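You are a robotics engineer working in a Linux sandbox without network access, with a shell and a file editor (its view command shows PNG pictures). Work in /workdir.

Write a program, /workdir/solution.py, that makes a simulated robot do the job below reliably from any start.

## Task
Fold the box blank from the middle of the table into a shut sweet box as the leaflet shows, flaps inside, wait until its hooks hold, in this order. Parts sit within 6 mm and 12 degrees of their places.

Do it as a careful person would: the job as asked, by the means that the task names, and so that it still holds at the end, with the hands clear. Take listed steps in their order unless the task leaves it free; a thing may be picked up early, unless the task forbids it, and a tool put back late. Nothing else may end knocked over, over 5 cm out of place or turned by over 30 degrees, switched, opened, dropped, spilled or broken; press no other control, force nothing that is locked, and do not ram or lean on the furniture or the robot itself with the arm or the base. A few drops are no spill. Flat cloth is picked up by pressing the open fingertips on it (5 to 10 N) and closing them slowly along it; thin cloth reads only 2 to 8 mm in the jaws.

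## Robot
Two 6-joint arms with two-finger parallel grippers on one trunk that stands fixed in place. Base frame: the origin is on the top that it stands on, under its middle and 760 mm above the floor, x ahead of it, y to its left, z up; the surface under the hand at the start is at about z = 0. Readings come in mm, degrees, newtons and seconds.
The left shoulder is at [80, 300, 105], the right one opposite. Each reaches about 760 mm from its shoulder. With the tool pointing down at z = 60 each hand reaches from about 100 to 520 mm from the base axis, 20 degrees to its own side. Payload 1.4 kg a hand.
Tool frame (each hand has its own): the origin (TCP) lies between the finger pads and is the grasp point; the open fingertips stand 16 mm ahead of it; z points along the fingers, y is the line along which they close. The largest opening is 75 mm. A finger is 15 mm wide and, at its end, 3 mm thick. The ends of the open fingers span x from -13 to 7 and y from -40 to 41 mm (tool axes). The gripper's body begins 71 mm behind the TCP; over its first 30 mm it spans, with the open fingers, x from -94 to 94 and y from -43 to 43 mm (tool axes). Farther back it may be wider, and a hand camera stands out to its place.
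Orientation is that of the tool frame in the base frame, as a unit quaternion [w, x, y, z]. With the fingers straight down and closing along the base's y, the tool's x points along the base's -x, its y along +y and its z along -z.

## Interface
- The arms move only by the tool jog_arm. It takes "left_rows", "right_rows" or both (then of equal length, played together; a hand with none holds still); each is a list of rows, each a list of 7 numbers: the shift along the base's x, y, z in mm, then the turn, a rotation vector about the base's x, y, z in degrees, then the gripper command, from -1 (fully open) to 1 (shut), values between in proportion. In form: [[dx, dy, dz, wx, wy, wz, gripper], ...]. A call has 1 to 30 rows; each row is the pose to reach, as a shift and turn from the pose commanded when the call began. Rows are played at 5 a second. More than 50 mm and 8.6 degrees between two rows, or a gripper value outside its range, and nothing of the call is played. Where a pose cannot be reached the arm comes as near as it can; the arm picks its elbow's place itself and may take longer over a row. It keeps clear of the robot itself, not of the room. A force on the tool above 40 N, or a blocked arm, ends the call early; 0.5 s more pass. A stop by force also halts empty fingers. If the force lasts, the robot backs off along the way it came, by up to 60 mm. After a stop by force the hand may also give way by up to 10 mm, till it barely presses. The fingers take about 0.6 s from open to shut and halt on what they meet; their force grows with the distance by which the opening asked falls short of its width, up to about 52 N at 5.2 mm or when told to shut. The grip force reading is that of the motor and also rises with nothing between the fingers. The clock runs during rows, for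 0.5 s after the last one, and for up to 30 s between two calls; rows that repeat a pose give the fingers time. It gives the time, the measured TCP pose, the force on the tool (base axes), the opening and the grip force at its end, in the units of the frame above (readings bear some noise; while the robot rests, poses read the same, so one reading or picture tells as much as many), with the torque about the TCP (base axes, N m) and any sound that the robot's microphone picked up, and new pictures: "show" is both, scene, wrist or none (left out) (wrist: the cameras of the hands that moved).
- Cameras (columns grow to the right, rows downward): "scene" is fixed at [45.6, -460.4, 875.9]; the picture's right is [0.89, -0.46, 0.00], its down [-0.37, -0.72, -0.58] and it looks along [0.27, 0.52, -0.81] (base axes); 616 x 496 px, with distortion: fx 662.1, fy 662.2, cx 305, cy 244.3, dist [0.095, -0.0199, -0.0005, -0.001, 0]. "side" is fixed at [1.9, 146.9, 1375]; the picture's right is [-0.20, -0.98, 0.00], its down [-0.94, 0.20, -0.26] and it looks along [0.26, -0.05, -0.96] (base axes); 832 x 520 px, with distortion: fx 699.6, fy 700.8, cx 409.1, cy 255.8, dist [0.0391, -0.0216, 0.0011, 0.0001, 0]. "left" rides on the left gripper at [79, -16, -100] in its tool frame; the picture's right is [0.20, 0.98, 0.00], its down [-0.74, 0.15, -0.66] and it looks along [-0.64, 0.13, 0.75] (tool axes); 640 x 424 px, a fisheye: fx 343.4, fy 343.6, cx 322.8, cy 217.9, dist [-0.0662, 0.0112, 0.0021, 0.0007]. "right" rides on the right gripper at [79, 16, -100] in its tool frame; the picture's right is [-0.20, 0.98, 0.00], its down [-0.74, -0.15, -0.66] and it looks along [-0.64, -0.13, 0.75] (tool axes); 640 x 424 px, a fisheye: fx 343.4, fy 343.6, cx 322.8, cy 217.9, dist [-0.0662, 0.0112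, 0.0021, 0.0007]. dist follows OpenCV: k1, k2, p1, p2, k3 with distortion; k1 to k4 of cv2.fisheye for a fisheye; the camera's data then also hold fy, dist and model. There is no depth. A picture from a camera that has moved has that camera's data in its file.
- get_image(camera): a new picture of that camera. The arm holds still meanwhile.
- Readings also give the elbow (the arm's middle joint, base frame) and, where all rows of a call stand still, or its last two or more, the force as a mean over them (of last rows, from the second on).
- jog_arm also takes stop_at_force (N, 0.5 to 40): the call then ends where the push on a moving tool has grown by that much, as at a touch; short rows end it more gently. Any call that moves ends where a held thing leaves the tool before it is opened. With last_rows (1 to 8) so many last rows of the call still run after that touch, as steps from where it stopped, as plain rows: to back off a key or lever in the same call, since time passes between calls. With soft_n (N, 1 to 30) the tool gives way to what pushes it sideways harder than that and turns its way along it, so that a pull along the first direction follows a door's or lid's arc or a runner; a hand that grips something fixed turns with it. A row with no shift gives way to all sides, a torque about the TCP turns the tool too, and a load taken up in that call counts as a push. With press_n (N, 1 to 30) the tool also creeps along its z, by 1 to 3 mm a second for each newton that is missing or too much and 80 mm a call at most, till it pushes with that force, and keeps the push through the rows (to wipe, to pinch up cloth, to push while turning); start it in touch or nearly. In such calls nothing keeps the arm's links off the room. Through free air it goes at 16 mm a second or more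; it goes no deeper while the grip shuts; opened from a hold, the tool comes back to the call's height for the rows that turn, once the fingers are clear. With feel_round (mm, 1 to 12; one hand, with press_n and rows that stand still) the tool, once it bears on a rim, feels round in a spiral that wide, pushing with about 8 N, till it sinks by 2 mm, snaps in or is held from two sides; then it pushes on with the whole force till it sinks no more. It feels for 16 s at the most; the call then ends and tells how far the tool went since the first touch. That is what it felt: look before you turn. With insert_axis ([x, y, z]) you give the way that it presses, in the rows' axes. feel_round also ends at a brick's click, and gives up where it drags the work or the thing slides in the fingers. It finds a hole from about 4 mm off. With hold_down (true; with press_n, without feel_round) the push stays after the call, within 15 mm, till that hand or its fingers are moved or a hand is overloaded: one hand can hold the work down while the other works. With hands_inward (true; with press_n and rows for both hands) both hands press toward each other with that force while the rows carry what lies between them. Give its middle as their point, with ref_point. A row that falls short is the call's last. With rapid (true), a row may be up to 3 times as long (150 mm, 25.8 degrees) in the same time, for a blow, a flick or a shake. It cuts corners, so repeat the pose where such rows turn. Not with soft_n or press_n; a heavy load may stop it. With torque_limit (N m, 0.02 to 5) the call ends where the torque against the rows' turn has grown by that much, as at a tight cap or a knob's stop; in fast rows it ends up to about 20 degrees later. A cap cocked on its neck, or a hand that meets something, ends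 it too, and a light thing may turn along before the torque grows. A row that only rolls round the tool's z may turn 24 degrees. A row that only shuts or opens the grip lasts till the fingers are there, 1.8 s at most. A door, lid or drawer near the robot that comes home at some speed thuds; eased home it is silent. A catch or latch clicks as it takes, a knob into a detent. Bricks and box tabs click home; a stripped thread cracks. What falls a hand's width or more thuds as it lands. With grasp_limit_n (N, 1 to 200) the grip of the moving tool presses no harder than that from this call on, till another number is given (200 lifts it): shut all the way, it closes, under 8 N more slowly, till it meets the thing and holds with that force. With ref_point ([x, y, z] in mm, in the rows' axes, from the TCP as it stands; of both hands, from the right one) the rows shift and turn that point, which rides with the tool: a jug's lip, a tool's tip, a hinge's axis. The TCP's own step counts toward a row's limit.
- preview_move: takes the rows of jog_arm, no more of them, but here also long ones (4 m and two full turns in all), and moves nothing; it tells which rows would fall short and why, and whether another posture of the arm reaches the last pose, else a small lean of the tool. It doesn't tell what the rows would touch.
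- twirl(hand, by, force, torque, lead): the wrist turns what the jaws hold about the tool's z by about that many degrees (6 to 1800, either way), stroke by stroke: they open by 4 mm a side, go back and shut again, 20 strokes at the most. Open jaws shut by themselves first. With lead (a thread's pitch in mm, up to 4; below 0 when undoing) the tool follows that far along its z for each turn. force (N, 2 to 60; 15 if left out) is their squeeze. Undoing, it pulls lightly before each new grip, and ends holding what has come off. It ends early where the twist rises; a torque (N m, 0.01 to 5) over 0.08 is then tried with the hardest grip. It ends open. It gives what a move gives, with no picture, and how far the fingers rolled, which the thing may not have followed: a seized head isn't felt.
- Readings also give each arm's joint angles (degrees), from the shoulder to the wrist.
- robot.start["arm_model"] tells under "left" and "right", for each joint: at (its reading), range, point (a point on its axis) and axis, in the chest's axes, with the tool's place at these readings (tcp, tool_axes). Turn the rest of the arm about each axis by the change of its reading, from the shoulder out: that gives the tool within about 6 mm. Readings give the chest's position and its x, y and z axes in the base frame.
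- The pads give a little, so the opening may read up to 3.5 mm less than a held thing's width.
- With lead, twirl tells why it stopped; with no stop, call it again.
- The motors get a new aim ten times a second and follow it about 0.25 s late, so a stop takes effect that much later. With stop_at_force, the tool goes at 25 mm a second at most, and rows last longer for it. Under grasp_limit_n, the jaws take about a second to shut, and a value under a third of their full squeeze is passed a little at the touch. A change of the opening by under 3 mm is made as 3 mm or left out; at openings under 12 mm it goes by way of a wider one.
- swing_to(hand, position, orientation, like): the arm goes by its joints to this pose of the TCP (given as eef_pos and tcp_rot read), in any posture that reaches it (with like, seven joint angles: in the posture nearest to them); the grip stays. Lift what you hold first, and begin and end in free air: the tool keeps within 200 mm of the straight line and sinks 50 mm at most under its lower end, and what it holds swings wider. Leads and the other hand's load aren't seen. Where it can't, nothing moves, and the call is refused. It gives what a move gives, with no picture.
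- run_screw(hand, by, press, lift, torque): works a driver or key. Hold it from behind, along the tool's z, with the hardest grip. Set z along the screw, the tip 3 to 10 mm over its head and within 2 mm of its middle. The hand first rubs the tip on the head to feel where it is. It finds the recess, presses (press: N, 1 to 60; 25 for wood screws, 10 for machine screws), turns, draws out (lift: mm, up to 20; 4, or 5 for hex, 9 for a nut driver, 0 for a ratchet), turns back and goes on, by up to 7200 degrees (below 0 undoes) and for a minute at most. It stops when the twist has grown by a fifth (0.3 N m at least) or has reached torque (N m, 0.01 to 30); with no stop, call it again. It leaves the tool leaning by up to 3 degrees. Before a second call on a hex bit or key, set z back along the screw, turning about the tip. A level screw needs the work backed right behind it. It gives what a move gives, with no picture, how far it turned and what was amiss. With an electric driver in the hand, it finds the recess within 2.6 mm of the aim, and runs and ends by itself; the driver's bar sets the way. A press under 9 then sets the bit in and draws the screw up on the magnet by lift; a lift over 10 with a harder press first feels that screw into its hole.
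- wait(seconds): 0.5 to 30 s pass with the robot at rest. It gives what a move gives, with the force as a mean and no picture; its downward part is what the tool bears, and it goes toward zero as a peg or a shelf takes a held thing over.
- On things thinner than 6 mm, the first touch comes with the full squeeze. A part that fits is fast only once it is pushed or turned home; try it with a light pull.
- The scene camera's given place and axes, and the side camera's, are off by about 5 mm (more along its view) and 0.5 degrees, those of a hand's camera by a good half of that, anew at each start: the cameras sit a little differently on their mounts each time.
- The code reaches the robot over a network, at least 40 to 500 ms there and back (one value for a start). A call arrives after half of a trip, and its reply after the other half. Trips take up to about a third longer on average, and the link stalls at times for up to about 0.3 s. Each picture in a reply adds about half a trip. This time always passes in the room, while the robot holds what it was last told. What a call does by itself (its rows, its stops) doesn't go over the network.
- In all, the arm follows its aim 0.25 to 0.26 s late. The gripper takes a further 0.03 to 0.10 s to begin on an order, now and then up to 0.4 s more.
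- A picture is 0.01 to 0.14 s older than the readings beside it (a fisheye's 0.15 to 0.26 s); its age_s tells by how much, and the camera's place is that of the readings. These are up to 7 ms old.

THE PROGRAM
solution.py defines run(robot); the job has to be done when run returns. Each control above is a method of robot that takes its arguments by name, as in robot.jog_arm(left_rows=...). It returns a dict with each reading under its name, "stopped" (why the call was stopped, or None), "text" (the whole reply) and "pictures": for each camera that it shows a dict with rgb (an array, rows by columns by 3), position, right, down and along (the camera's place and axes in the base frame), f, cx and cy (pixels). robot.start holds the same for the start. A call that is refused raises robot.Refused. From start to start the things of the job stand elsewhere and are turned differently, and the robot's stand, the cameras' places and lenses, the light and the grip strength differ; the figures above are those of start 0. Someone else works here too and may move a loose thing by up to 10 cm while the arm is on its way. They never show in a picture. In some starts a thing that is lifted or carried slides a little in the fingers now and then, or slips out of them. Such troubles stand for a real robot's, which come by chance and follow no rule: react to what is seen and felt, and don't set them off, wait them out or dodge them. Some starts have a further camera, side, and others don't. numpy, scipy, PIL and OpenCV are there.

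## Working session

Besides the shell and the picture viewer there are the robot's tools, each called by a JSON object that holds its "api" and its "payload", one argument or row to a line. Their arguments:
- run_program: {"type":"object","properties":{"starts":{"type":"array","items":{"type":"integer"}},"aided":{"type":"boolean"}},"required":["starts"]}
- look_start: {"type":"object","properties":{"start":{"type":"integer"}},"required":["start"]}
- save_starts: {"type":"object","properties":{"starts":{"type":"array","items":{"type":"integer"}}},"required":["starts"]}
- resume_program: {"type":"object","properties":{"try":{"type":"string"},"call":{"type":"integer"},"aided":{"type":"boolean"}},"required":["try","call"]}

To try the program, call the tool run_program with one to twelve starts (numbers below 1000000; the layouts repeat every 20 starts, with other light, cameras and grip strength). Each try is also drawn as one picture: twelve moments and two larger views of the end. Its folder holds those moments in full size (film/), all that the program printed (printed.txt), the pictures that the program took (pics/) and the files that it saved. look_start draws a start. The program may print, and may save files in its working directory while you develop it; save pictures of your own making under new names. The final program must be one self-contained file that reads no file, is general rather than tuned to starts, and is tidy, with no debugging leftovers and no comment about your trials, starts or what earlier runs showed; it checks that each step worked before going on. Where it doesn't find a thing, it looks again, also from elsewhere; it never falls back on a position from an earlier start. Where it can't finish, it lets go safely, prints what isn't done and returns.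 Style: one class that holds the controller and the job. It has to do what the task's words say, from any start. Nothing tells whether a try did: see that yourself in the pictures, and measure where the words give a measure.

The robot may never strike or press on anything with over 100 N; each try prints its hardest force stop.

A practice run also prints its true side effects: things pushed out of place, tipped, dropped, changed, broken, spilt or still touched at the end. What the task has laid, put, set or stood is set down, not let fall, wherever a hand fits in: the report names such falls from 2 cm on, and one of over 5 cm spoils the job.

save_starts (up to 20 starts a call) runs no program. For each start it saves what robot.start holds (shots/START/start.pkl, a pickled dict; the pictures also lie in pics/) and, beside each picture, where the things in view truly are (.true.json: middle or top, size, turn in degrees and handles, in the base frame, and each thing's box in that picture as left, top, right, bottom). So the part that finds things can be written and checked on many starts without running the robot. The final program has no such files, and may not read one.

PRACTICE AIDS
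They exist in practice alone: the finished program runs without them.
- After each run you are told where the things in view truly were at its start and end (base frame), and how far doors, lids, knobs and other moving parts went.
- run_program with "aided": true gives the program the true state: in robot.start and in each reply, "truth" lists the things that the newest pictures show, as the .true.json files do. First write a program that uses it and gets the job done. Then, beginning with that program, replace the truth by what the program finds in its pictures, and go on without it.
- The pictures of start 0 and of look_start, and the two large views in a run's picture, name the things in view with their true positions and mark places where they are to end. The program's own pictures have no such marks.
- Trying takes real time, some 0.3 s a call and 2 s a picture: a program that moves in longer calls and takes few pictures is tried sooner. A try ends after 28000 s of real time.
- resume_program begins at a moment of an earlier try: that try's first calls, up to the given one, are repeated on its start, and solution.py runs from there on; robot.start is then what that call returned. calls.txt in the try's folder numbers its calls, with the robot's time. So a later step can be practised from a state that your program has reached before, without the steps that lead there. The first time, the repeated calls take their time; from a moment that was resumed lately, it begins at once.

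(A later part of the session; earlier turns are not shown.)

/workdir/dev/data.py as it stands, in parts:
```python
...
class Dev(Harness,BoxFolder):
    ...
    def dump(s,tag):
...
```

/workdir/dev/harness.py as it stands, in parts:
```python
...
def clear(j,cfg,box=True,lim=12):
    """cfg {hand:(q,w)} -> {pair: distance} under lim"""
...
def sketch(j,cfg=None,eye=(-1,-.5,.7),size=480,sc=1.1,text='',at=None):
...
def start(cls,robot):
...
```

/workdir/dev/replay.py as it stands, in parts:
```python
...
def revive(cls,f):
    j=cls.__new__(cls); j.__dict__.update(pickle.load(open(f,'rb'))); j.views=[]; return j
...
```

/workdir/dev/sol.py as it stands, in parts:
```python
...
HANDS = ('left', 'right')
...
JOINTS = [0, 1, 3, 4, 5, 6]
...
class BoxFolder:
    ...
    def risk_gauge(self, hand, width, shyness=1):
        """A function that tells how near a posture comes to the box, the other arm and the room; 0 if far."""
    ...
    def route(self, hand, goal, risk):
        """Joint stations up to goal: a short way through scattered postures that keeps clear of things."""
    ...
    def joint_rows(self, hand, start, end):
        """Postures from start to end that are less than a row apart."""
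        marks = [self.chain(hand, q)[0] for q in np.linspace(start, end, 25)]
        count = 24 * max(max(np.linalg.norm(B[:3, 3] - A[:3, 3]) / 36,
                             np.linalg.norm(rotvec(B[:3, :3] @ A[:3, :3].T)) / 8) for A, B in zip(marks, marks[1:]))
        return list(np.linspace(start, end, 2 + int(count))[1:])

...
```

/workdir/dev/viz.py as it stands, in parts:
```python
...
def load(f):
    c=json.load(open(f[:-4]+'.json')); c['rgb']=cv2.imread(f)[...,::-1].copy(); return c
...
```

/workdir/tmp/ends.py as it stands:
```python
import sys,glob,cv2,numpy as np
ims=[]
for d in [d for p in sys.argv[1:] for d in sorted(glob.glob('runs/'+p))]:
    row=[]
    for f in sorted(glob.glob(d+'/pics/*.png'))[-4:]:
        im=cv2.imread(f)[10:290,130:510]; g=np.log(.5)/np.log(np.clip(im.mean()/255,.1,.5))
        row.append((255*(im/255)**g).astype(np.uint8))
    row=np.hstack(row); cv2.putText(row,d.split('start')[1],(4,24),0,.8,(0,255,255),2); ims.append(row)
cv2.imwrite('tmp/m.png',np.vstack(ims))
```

View /workdir/tmp/m.png

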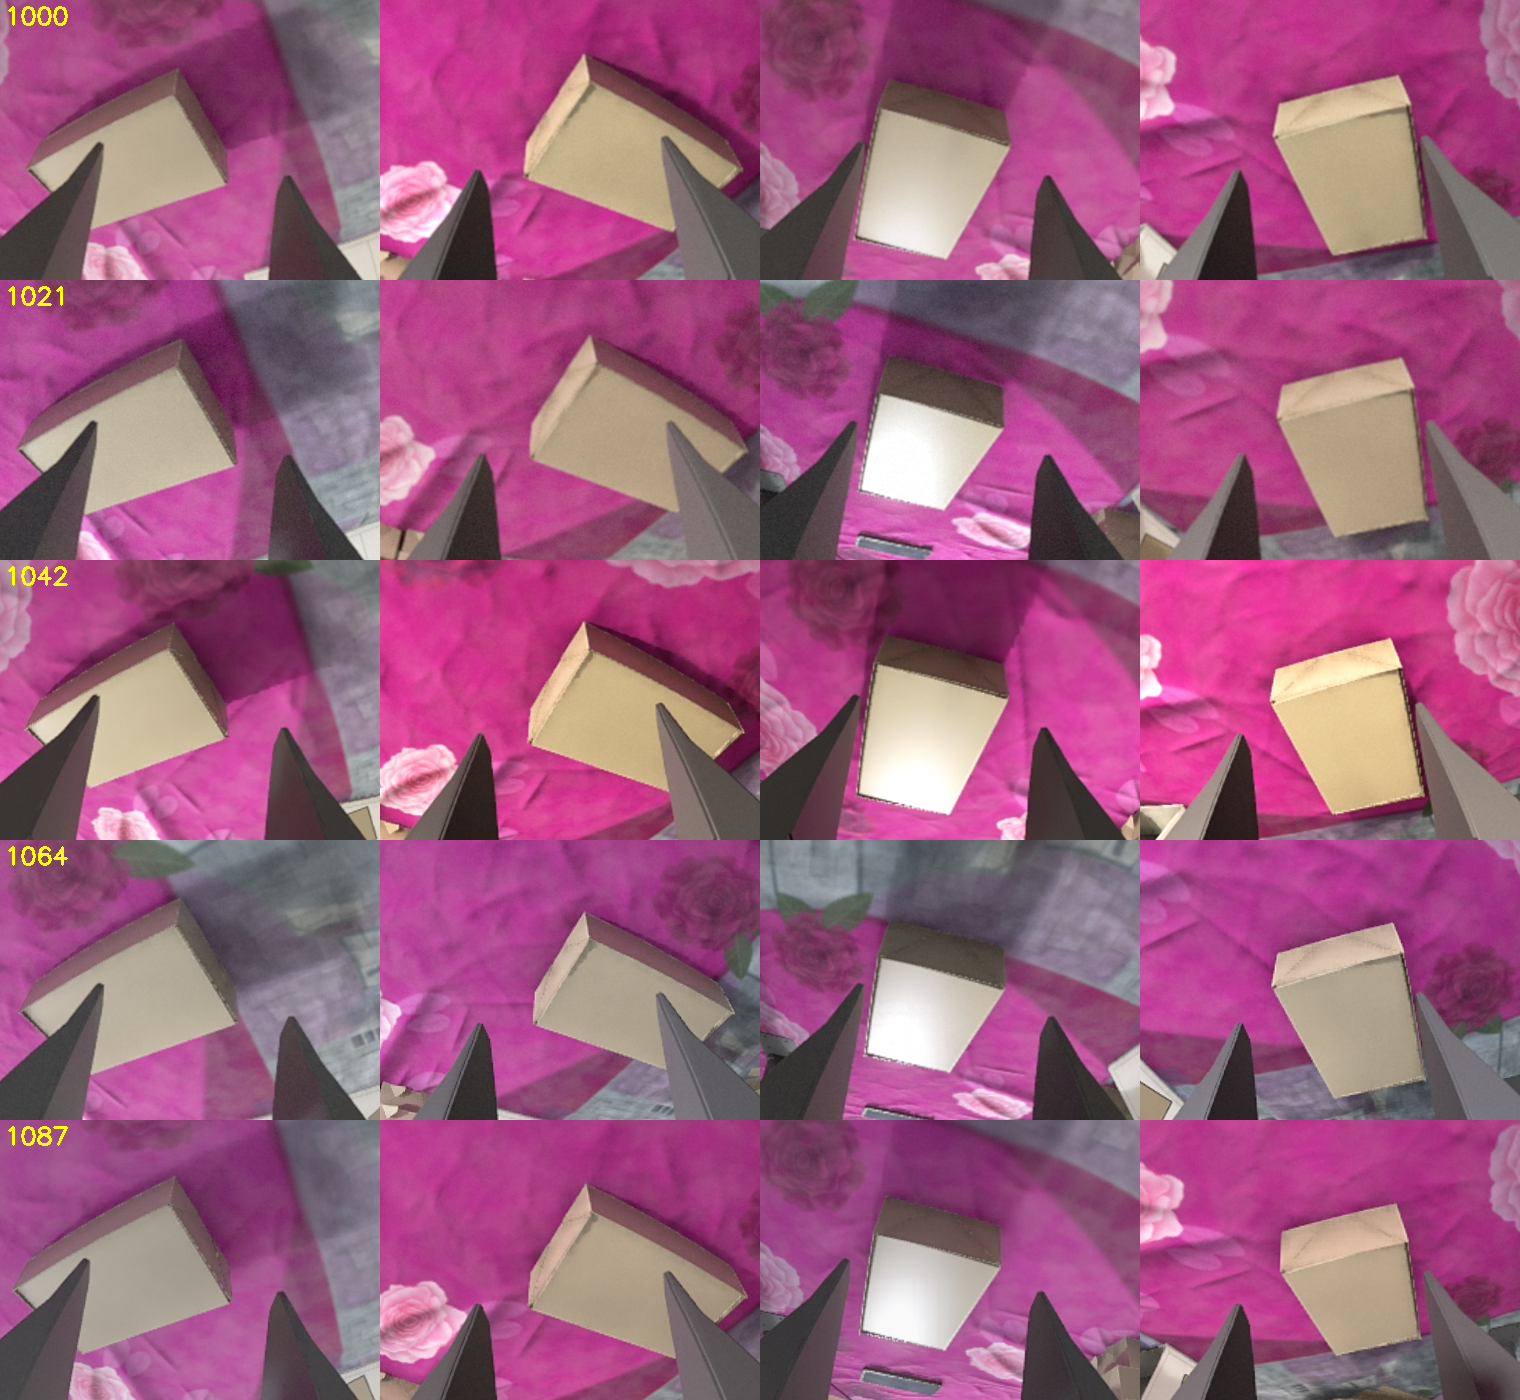

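View /workdir/runs/049_start1064/film.png

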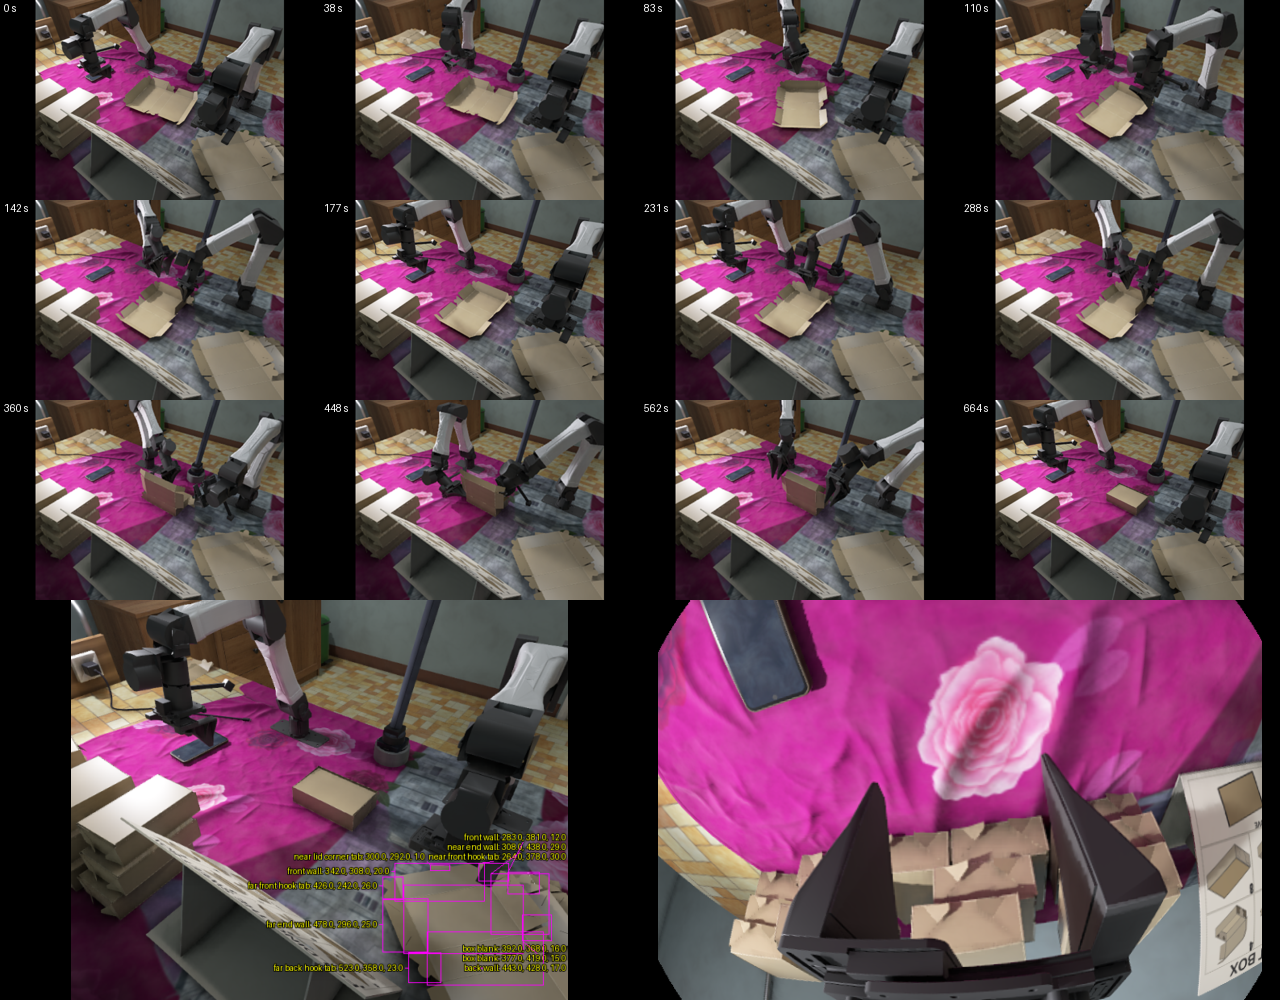

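```bash
cd /workdir && python tmp/ends.py '049_start11*'; sed -n 30,62p runs/049_start1064/calls.txt | tr '\n' ';'; ls runs/049_start1064/pics | sed -n 9,50p | grep png | tr '\n' ' '
```

```text
30 89.1 s jog_arm;31 90.1 s jog_arm;32 92.3 s jog_arm;33 93.4 s jog_arm;34 96.0 s jog_arm;35 97.3 s wait;36 97.7 s get_image;37 100.8 s jog_arm;38 103.4 s jog_arm;39 104.7 s wait;40 105.0 s get_image;41 105.5 s get_image;42 107.9 s jog_arm;43 110.0 s jog_arm;44 111.4 s wait;45 111.7 s get_image;46 112.2 s get_image;47 117.3 s jog_arm;48 120.7 s jog_arm;49 122.1 s wait;50 122.4 s get_image;51 122.9 s get_image;52 126.8 s jog_arm;53 128.6 s jog_arm;54 131.4 s jog_arm;55 133.9 s jog_arm;56 136.5 s jog_arm;57 140.3 s jog_arm;58 141.6 s wait;59 141.9 s get_image;60 144.3 s jog_arm;61 146.0 s jog_arm;62 147.6 s jog_arm;002_scene.png 007_left.png 008_right.png 013_left.png 014_right.png 019_right.png 029_right.png 035_right.png 045_right.png 050_left.png 051_right.png 056_left.png 057_right.png 062_left.png 063_right.png 074_right.png 095_scene.png 099_left.png 100_right.png 105_left.png 106_right.png 
```

View /workdir/tmp/m.png

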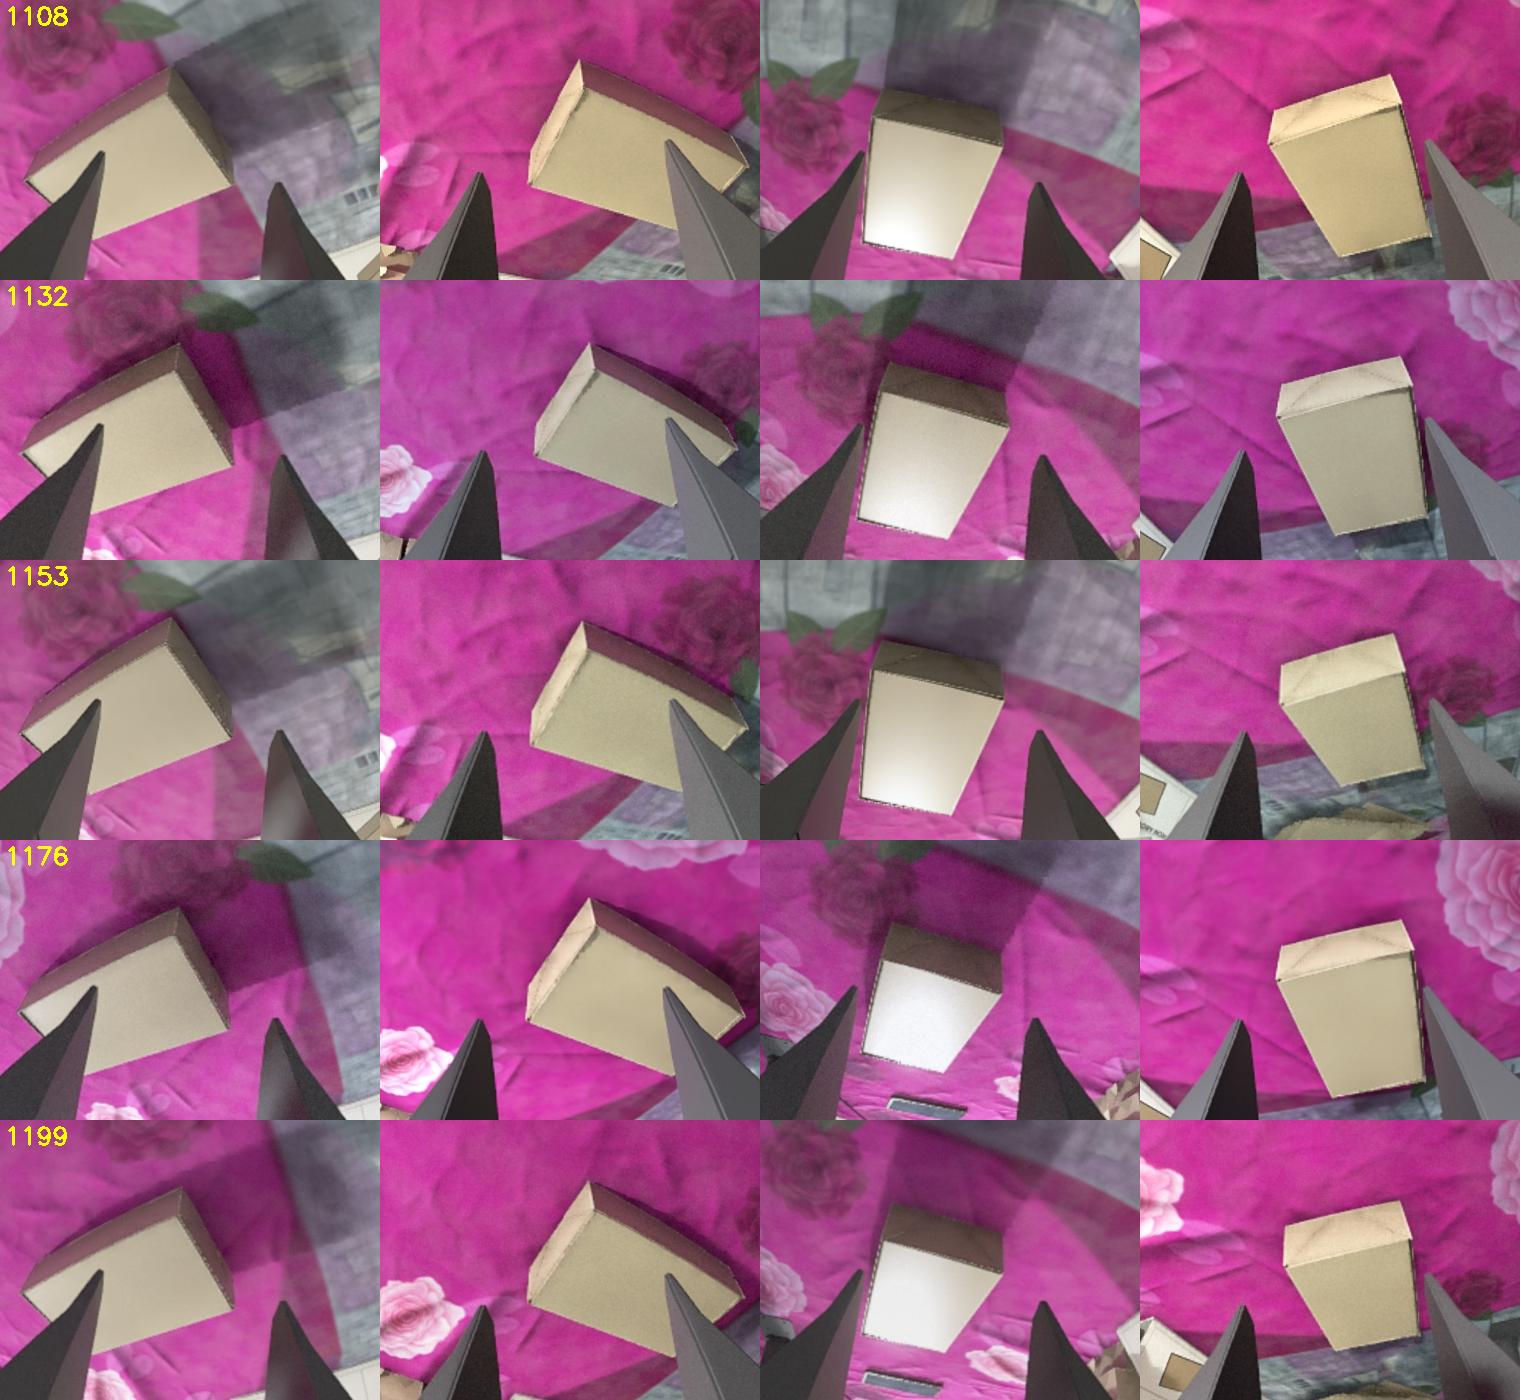

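```bash
cd /workdir; sed -n 60,92p runs/049_start1064/calls.txt | tr '\n' ';'; python - <<'EOF'
import cv2,numpy as np,glob
ims=[]
for n in (606,7,617,604):
    im=cv2.imread(f'shots/{n}/pics/000_scene.png'); ims.append(im)
cv2.imwrite('tmp/m.png',np.vstack([np.hstack([cv2.resize(i,(616,496)) for i in ims[k:k+2]]) for k in (0,2)]))
EOF
```

```text
60 144.3 s jog_arm;61 146.0 s jog_arm;62 147.6 s jog_arm;63 150.0 s jog_arm;64 152.7 s jog_arm;65 155.3 s jog_arm;66 156.4 s jog_arm;67 157.5 s jog_arm;68 159.4 s jog_arm;69 161.8 s jog_arm;70 163.5 s jog_arm;71 165.9 s jog_arm;72 169.1 s jog_arm;73 170.9 s wait;74 173.8 s jog_arm;75 175.7 s wait;76 177.0 s wait;77 177.3 s get_image;78 180.9 s jog_arm;79 183.5 s jog_arm;80 184.8 s wait;81 185.1 s get_image;82 185.6 s get_image;83 188.0 s jog_arm;84 190.1 s jog_arm;85 191.5 s wait;86 191.8 s get_image;87 192.3 s get_image;88 209.8 s jog_arm;89 212.3 s jog_arm;90 213.7 s wait;91 214.0 s get_image;92 230.5 s jog_arm;
```

View /workdir/tmp/m.png

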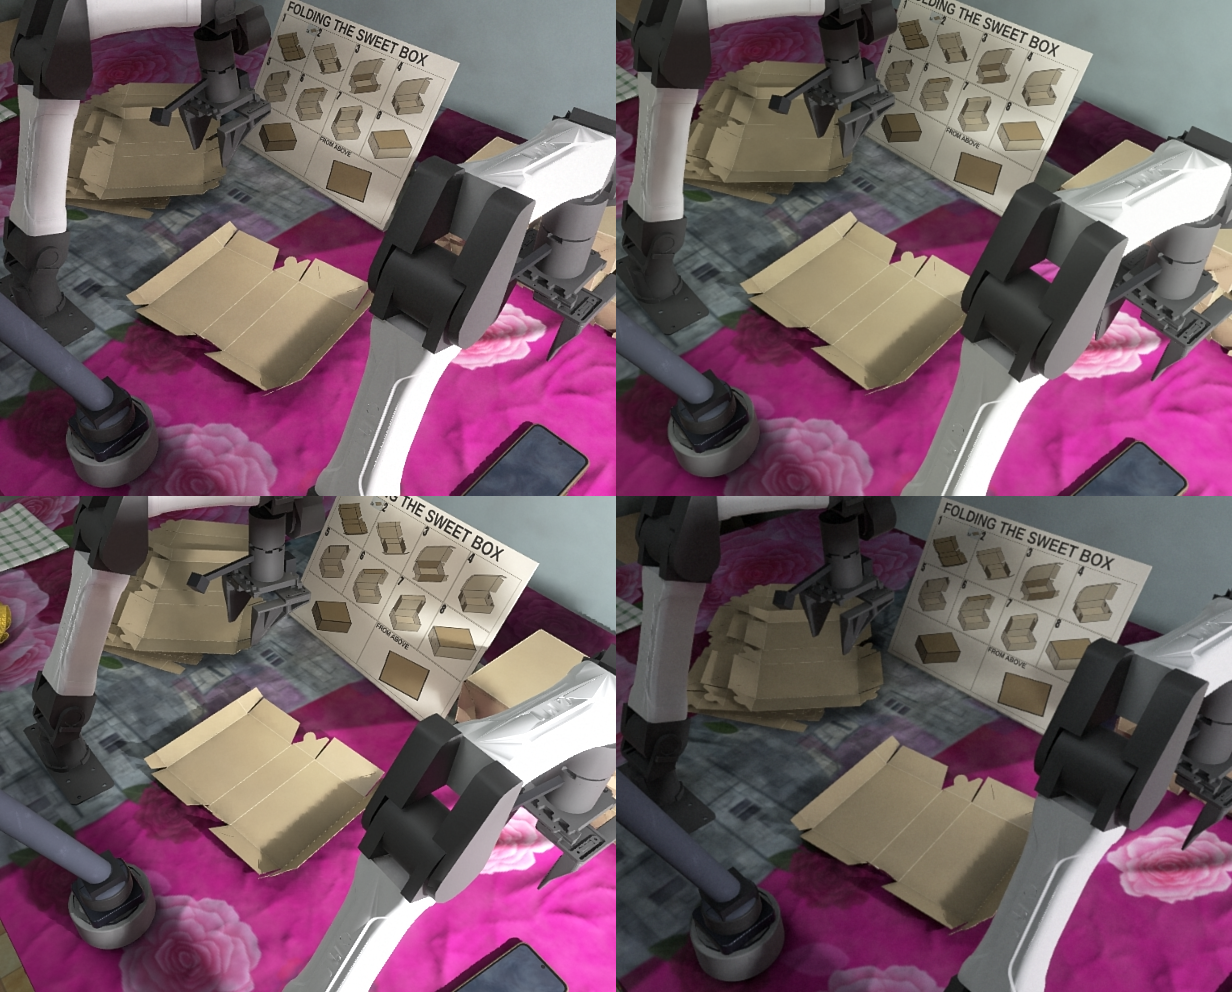

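```bash
cd /workdir && cat > dev/part.py <<'EOF'
import sys; sys.path.insert(0,'/workdir/dev')
from harness import *
class Dev(Harness,BoxFolder):
    once=True
    def script(s): s.run()
    def hook(s,*a): raise SystemExit
def run(robot): start(Dev,robot)
EOF
cp dev/part.py solution.py
```

```text
(no output)
```

{"api": "run_program", "payload": {
  "starts": [1064],
  "aided": true
}}

```text
start 1064: the program ran to its end; ended at 179 s after 78 calls; force stops 0; side effects: blank wing a is still touched; picture: runs/050_start1064/film.png
truly, at the start (base frame, mm): box blank middle [290.0, -110.0, 1.0], turned -81.0 degrees; far front hook tab middle [426.0, 242.0, 26.0], turned to 20.0 degrees (shut 90.0, open 0.0); front wall middle [342.0, 308.0, 20.0], turned to 13.0 degrees (shut 90.0, open 0.0); far end wall middle [478.0, 296.0, 25.0], turned to 22.0 degrees (shut 90.0, open 0.0); box blank middle [392.0, 368.0, 16.0], turned -130.0 degrees; near lid corner tab middle [343.0, 299.0, 3.0], turned to 0.0 degrees (shut 90.0, open 0.0); near lid corner tab middle [334.0, 295.0, 2.0], turned to 0.0 degrees (shut 90.0, open 0.0); front wall middle [322.0, 362.0, 14.0], turned to -0.0 degrees (shut 90.0, open 0.0); near lid corner tab middle [300.0, 292.0, 1.0], turned to 0.0 degrees (shut 90.0, open 0.0); box blank middle [377.0, 419.0, 15.0], turned -134.0 degrees; far front hook tab middle [406.0, -159.0, 20.0], turned to 10.0 degrees (shut 90.0, open 0.0); far back hook tab middle [523.0, 358.0, 23.0], turned to 22.0 degrees (shut 90.0, open 0.0); back wall middle [443.0, 428.0, 17.0], turned to -0.7 degrees (shut 90.0, open 0.0); far lid side flap middle [558.0, -211.0, 137.0], turned to 88.7 degrees (shut 90.0, open 0.0); front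 wall middle [283.0, 381.0, 12.0], turned to -0.1 degrees (shut 90.0, open 0.0); near front hook tab middle [264.0, 378.0, 30.0], turned to 36.0 degrees (shut 90.0, open 0.0)
truly, at the end (base frame, mm): box blank middle [271.0, -10.0, 1.0], turned -179.0 degrees; far lid side flap middle [324.0, -113.0, 105.0], turned to 22.4 degrees (shut 90.0, open 0.0); near end wall middle [269.0, 80.0, 25.0], turned to 88.9 degrees (shut 90.0, open 0.0); far lid corner tab middle [324.0, -112.0, 170.0], turned to 15.6 degrees (shut 90.0, open 0.0); near front hook tab middle [204.0, 97.0, 21.0], turned to 12.4 degrees (shut 90.0, open 0.0); far back hook tab middle [326.0, -117.0, 24.0], turned to 1.2 degrees (shut 90.0, open 0.0); near lid side flap middle [319.0, 94.0, 105.0], turned to 29.4 degrees (shut 90.0, open 0.0); near back hook tab middle [308.0, 91.0, 23.0], turned to 55.8 degrees (shut 90.0, open 0.0); far end wall middle [272.0, -118.0, 16.0], turned to 38.2 degrees (shut 90.0, open 0.0); front wall middle [202.0, -11.0, 21.0], turned to 53.0 degrees (shut 90.0, open 0.0); lid middle [329.0, -9.0, 104.0], turned to -5.6 degrees (shut 90.0, open 0.0); near lid corner tab middle [314.0, 90.0, 166.0], turned to 40.9 degrees (shut 90.0, open 0.0); back wall middle [324.0, -9.0, 26.0], turned to 90.3 degrees (shut 90.0, open 0.0); far front hook tab middle [205.0, -119.0, 19.0], turned to 1.1 degrees (shut 90.0, open 0.0); tuck flap middle [328.0, -9.0, 170.0], turned to 30.3 degrees (shut 90.0, open 0.0); near lid corner tab middle [300.0, 292.0, 1.0], turned to 0.0 degrees (shut 90.0, open 0.0)
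truly, parts that move: far front hook tab turns from 90 (shut) to 0 (open) degrees: 20 at the start, 20 to 20 on the way, 20 at the end; front wall turns from 90 (shut) to 0 (open) degrees: 13 at the start, 13 to 13 on the way, 13 at the end; far end wall turns from 90 (shut) to 0 (open) degrees: 22 at the start, 22 to 90.1 on the way, 38.2 at the end; near lid corner tab turns from 90 (shut) to 0 (open) degrees: 0 at the start, 0 to 0 on the way, 0 at the end; near lid corner tab turns from 90 (shut) to 0 (open) degrees: 0 at the start, 0 to 0 on the way, 0 at the end; front wall turns from 90 (shut) to 0 (open) degrees: -0 at the start, -0 to -0 on the way, -0 at the end; near lid corner tab turns from 90 (shut) to 0 (open) degrees: 0 at the start, 0 to 0 on the way, 0 at the end; far front hook tab turns from 90 (shut) to 0 (open) degrees: 10 at the start, 10 to 10 on the way, 10 at the end
```

```bash
cd /workdir && cp dev/sol.py solution.py; grep -E "^==|    >" runs/05*_start1064/full.txt | grep -v thud | cut -c1-230 | tail -42
```

```text
== #28   seen 0.95 carry_along:946/take:794 
== #29 t=85 carry_along:946/take:795 246 -63 1 y-55 t0 
== #30 t=87 carry_along:946/take:796 247 -64 1 y-55 t0 front=69 fhookL=13
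== #31 t=88 carry_along:947/swing:804 247 -63 1 y-55 t0 
== #32 t=90 bring_home:964/carry_along:949 271 -19 2 y-89 t1 
== #33 t=91 carry_along:953/swing:804 272 -18 1 y-89 t0 
== #34 t=94 carry_along:954/let_go:813 272 -18 1 y-89 t0 front=63
== #36   seen 0.93 bring_home:964/carry_along:957 fhookL=20(13)
== #37 t=99 overlook:841/travel:739 272 -18 1 y-89 t0 
== #38 t=101 overlook:841/travel:739 272 -18 1 y-89 t0 
== #42 t=106 overlook:841/travel:739 272 -18 1 y-89 t0 
== #43 t=108 overlook:841/travel:739 272 -18 1 y-89 t0 
== #46   seen 0.86 _run_code:88/bring_home:963 fhookL=20(13)
== #47 t=116 take:793/travel:739 272 -18 1 y-89 t0 fhookR=9
== #48 t=119 take:793/travel:739 272 -18 1 y-89 t0 
== #51   seen 0.82 raise_walls:972/take:794 fhookL=20(13)
== #52 t=125 raise_walls:972/take:795 272 -18 1 y-89 t0 
== #53 t=127 raise_walls:972/take:796 272 -16 2 y-89 t1 endR=33 endL=48 back=1
== #54 t=130 raise_walls:973/swing:804 272 -16 2 y-90 t1 endR=90 endL=92
== #55 t=132 raise_walls:974/swing:804 272 -16 1 y-90 t1 endR=52
== #56 t=135 raise_walls:975/let_go:813 273 -16 1 y-89 t1 endR=43
== #57 t=139 take:793/travel:739 273 -16 1 y-89 t1 
== #59   seen 0.86 raise_walls:978/take:794 fhookL=20(13)
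== #60 t=143 raise_walls:978/take:795 273 -16 1 y-89 t1 
== #61 t=144 raise_walls:978/take:796 273 -16 1 y-89 t1 front=70
== #62 t=146 raise_walls:980/swing:804 273 -14 1 y-89 t1 front=90 fhookR=1
== #63 t=148 raise_walls:981/swing:804 273 -15 1 y-89 t1 front=55 bhookL=60
== #64 t=151 raise_walls:982/let_go:813 273 -15 1 y-89 t1 fhookR=20
== #65 t=155 take:793/travel:739 273 -15 1 y-89 t1 tuck=32 fhookR=1
== #67   seen 0.91 raise_back:997/take:794 fhookL=20(13)
== #68 t=160 raise_back:997/take:795 273 -15 1 y-89 t1 
== #69 t=162 raise_back:997/take:796 273 -15 2 y-89 t1 sideR=43 endR=41
== #70 t=163 raise_walls:984/raise_back:998 273 -15 1 y-89 t0 endL=84
== #71 t=165 raise_walls:984/raise_back:999 273 -15 1 y-89 t0 endL=86 sideL=30
== #72 t=168 raise_back:1000/swing:804 273 -15 1 y-89 t0 sideR=35 back=44
== #73 t=169 raise_walls:984/raise_back:1003 273 -15 1 y-89 t0 sideR=39 back=42
== #74 t=171 raise_walls:984/raise_back:1004 273 -15 1 y-89 t0 sideR=46 back=40
== #75 t=173 raise_walls:984/raise_back:1005 274 -14 1 y-88 t0 sideR=36 lid=5
== #76 t=176 raise_back:1006/swing:804 275 -14 1 y-87 t0 sideR=25 endL=89 bhookL=56 bhookR=0 endR=38 back=91 lid=-8
== #77 t=176 raise_walls:984/raise_back:1008 275 -14 1 y-88 t0 lid=-6
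== #78 t=179 raise_walls:984/raise_back:1011 271 -10 1 y-89 t0 sideR=22
== END fhookR=1 cornerL=41 sideL=29 tuck=30 lid=-6 bhookL=56 front=53 back=90 cornerR=16 sideR=22 endL=89 endR=38 fhookL=12 bhookR=1
```

```bash
cd /workdir && cat > solution.py <<'EOF'
import pickle
def run(robot):
    s=robot.start
    print([l for l in s['text'].split('\n') if not l.startswith(('left_','right_','chest'))])
    for h in ('left','right'): print(h,s[h+'_eef_pos'],s[h+'_joint angles'],s[h+'_force'])
    pickle.dump({k:v for k,v in s.items() if k!='pictures'},open('r.pkl','wb'))
    for c in ('scene','right'): robot.get_image(camera=c)
EOF
```

```text
(no output)
```

{"api": "resume_program", "payload": {
  "try": "049_start1064",
  "call": 65
}}

```text
start 1064: the program ran to its end; ended at 156 s after 2 calls; force stops 0; side effects: blank end b is still touched; picture: runs/051_start1064/film.png
truly, at the start (base frame, mm): box blank middle [290.0, -110.0, 1.0], turned -81.0 degrees; far front hook tab middle [426.0, 242.0, 26.0], turned to 20.0 degrees (shut 90.0, open 0.0); front wall middle [342.0, 308.0, 20.0], turned to 13.0 degrees (shut 90.0, open 0.0); far end wall middle [478.0, 296.0, 25.0], turned to 22.0 degrees (shut 90.0, open 0.0); box blank middle [392.0, 368.0, 16.0], turned -130.0 degrees; near lid corner tab middle [343.0, 299.0, 3.0], turned to 0.0 degrees (shut 90.0, open 0.0); near lid corner tab middle [334.0, 295.0, 2.0], turned to 0.0 degrees (shut 90.0, open 0.0); front wall middle [322.0, 362.0, 14.0], turned to -0.0 degrees (shut 90.0, open 0.0); near lid corner tab middle [300.0, 292.0, 1.0], turned to 0.0 degrees (shut 90.0, open 0.0); box blank middle [377.0, 419.0, 15.0], turned -134.0 degrees; far front hook tab middle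 [406.0, -159.0, 20.0], turned to 10.0 degrees (shut 90.0, open 0.0); far back hook tab middle [523.0, 358.0, 23.0], turned to 22.0 degrees (shut 90.0, open 0.0); back wall middle [443.0, 428.0, 17.0], turned to -0.7 degrees (shut 90.0, open 0.0); far lid side flap middle [558.0, -211.0, 137.0], turned to 88.7 degrees (shut 90.0, open 0.0); front wall middle [283.0, 381.0, 12.0], turned to -0.1 degrees (shut 90.0, open 0.0); near front hook tab middle [264.0, 378.0, 30.0], turned to 36.0 degrees (shut 90.0, open 0.0)
truly, at the end (base frame, mm): box blank middle [273.0, -15.0, 1.0], turned -179.0 degrees; near end wall middle [272.0, 73.0, 26.0], turned to 91.2 degrees (shut 90.0, open 0.0); near front hook tab middle [208.0, 91.0, 23.0], turned to 14.8 degrees (shut 90.0, open 0.0); far end wall middle [275.0, -123.0, 17.0], turned to 41.0 degrees (shut 90.0, open 0.0); far front hook tab middle [208.0, -124.0, 20.0], turned to 1.2 degrees (shut 90.0, open 0.0); front wall middle [205.0, -16.0, 22.0], turned to 54.3 degrees (shut 90.0, open 0.0); near back hook tab middle [348.0, 86.0, 16.0], turned to 59.6 degrees (shut 90.0, open 0.0); far back hook tab middle [352.0, -120.0, 8.0], turned to 23.1 degrees (shut 90.0, open 0.0); back wall middle [352.0, -14.0, 1.0], turned to 0.7 degrees (shut 90.0, open 0.0); near lid side flap middle [429.0, 90.0, 10.0], turned to 30.3 degrees (shut 90.0, open 0.0); far lid side flap middle [433.0, -114.0, 10.0], turned to 32.2 degrees (shut 90.0, open 0.0); lid middle [430.0, -12.0, 1.0], turned to -0.3 degrees (shut 90.0, open 0.0); near lid corner tab middle [300.0, 292.0, 1.0], turned to 0.0 degrees (shut 90.0, open 0.0); near lid corner tab middle [334.0, 295.0, 2.0], turned to 0.0 degrees (shut 90.0, open 0.0); near lid corner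 tab middle [343.0, 299.0, 3.0], turned to 0.0 degrees (shut 90.0, open 0.0); near lid corner tab middle [489.0, 88.0, 20.0], turned to 41.3 degrees (shut 90.0, open 0.0)
truly, parts that move: far front hook tab turns from 90 (shut) to 0 (open) degrees: 20 at the start, 20 to 20 on the way, 20 at the end; front wall turns from 90 (shut) to 0 (open) degrees: 13 at the start, 13 to 13 on the way, 13 at the end; far end wall turns from 90 (shut) to 0 (open) degrees: 22 at the start, 22 to 89.9 on the way, 41 at the end; near lid corner tab turns from 90 (shut) to 0 (open) degrees: 0 at the start, 0 to 0 on the way, 0 at the end; near lid corner tab turns from 90 (shut) to 0 (open) degrees: 0 at the start, 0 to 0 on the way, 0 at the end; front wall turns from 90 (shut) to 0 (open) degrees: -0 at the start, -0 to -0 on the way, -0 at the end; near lid corner tab turns from 90 (shut) to 0 (open) degrees: 0 at the start, 0 to 0 on the way, 0 at the end; far front hook tab turns from 90 (shut) to 0 (open) degrees: 10 at the start, 10 to 10 on the way, 10 at the end
['t: 155.3', 'right hand out of reach, approached as far as the arm can: row 8 (row 8: the arm would meet the other arm; short by 17.0 mm and 8.0 degrees)', "right joints allow a turn about the tool's z of: [140.0, -50.0]"]
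left [243.7, 80.1, 37.2] [61.8, -2.4, 0.0, 129.4, 37.5, 122.5, 57.6] [-0.3, -0.2, 1.3]
right [249.3, -75.1, 102.0] [46.9, -26.4, 0.0, 139.6, 21.0, 80.7, -15.3] [-1.7, -1.4, -1.7]
```

```bash
cd /workdir && cp dev/sol.py solution.py; ls -d runs/05*
```

```text
runs/050_start1064
runs/051_start1064
```

```bash
cd /workdir && cat > tmp/g.py <<'EOF'
import sys; sys.path.insert(0,'/workdir/dev')
from replay import *
j=revive(BoxFolder,'runs/050_start1064/st/64.pkl'); j2=revive(BoxFolder,'runs/050_start1064/st/65.pkl')
r=pickle.load(open('runs/051_start1064/r.pkl','rb')); q={h:np.array(r[h+'_joint angles'])[JOINTS] for h in HANDS}
print('start',j.aim['right'],'goal',j2.aim['right'],'left',j.aim['left'],q['left'],'stuck',q['right'])
def show(j,qr,ql,w=75):
    c=clear(j,{'left':(ql,0),'right':(qr,w)},box=False,lim=90); c={k:v for k,v in c.items() if k.startswith('l.') and '/r.' in k}
    return ' '.join(f'{k}={d:.0f}' for k,d in sorted(c.items(),key=lambda x:x[1])[:3])
print('stuck true',show(j,q['right'],q['left']))
z=copy.deepcopy(j); z.x[21:]=0; print('stuck nominal',show(z,q['right'],q['left']))
for sh in (1,5,25):
    risk=j.risk_gauge('right',75,sh); st=j.route('right',j2.aim['right'],risk)
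    way=[w for leg in zip([j.aim['right']]+st,st) for w in j.joint_rows('right',*leg)]
    print(sh,len(st),len(way),'risk at stuck',round(risk(q['right'])))
    for w in way[:12:2]: print('   ',w,round(risk(w)),show(z,w,j.aim['left']))
cv2.imwrite('tmp/m.png',np.hstack([sketch(j,{'left':(q['left'],0),'right':(q['right'],75)},eye=e,sc=.8) for e in ((-1,-.2,.5),(.01,0,1))]))
EOF
python tmp/g.py
```

```text
start [ 78.7 -52.7 157.   18.7 105.1 -38.5] goal [  4.1   8.2 117.1  23.9  48.5  17.3] left [ 61.8  -2.2 129.4  37.3 122.5  57.4] [ 61.8  -2.4 129.4  37.5 122.5  57.6] stuck [ 46.9 -26.4 139.6  21.   80.7 -15.3]
stuck true l.w5/r.f=34 l.w4/r.f=36 l.w4/r.rack=37
stuck nominal l.w4/r.f=27 l.w5/r.f=28 l.w5/r.rack=31
1 2 16 risk at stuck 7
    [ 74.6 -50.3 151.5  23.7 101.4 -34.7] 0 l.w5/r.rack=52 l.w4/r.rack=63 l.w5/r.f=63
    [ 66.3 -45.6 140.4  33.8  93.9 -26.9] 0 l.w5/r.rack=63 l.w4/r.rack=68 l.w4/r.f=68
    [ 58.  -40.9 129.4  43.8  86.5 -19.2] 0 l.w5/r.f=61 l.w5/r.rack=70 l.w4/r.f=72
    [ 49.7 -36.2 118.3  53.9  79.  -11.4] 0 l.w5/r.f=63 l.w4/r.f=79 l.w4/r.rack=88
    [ 40.4 -28.6 113.3  54.5  72.   -4.4] 0 l.w5/r.f=57 l.w4/r.f=58
    [ 30.  -18.1 114.4  45.8  65.3   1.8] 0 l.rack/r.f=68 l.w4/r.f=76 l.w5/r.f=76
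5 2 16 risk at stuck 35
    [ 74.6 -50.3 151.5  23.7 101.4 -34.7] 0 l.w5/r.rack=52 l.w4/r.rack=63 l.w5/r.f=63
    [ 66.3 -45.6 140.4  33.8  93.9 -26.9] 0 l.w5/r.rack=63 l.w4/r.rack=68 l.w4/r.f=68
    [ 58.  -40.9 129.4  43.8  86.5 -19.2] 0 l.w5/r.f=61 l.w5/r.rack=70 l.w4/r.f=72
    [ 49.7 -36.2 118.3  53.9  79.  -11.4] 0 l.w5/r.f=63 l.w4/r.f=79 l.w4/r.rack=88
    [ 40.4 -28.6 113.3  54.5  72.   -4.4] 0 l.w5/r.f=57 l.w4/r.f=58
    [ 30.  -18.1 114.4  45.8  65.3   1.8] 0 l.rack/r.f=68 l.w4/r.f=76 l.w5/r.f=76
25 2 16 risk at stuck 177
    [ 74.6 -50.3 151.5  23.7 101.4 -34.7] 0 l.w5/r.rack=52 l.w4/r.rack=63 l.w5/r.f=63
    [ 66.3 -45.6 140.4  33.8  93.9 -26.9] 0 l.w5/r.rack=63 l.w4/r.rack=68 l.w4/r.f=68
    [ 58.  -40.9 129.4  43.8  86.5 -19.2] 0 l.w5/r.f=61 l.w5/r.rack=70 l.w4/r.f=72
    [ 49.7 -36.2 118.3  53.9  79.  -11.4] 0 l.w5/r.f=63 l.w4/r.f=79 l.w4/r.rack=88
    [ 40.4 -28.6 113.3  54.5  72.   -4.4] 0 l.w5/r.f=57 l.w4/r.f=58
    [ 30.  -18.1 114.4  45.8  65.3   1.8] 0 l.rack/r.f=68 l.w4/r.f=76 l.w5/r.f=76
```

```bash
cd /workdir && cmp solution.py runs/049_start1000/solution.py && cmp solution.py dev/sol_v7.py && echo same
```

```text
same
```

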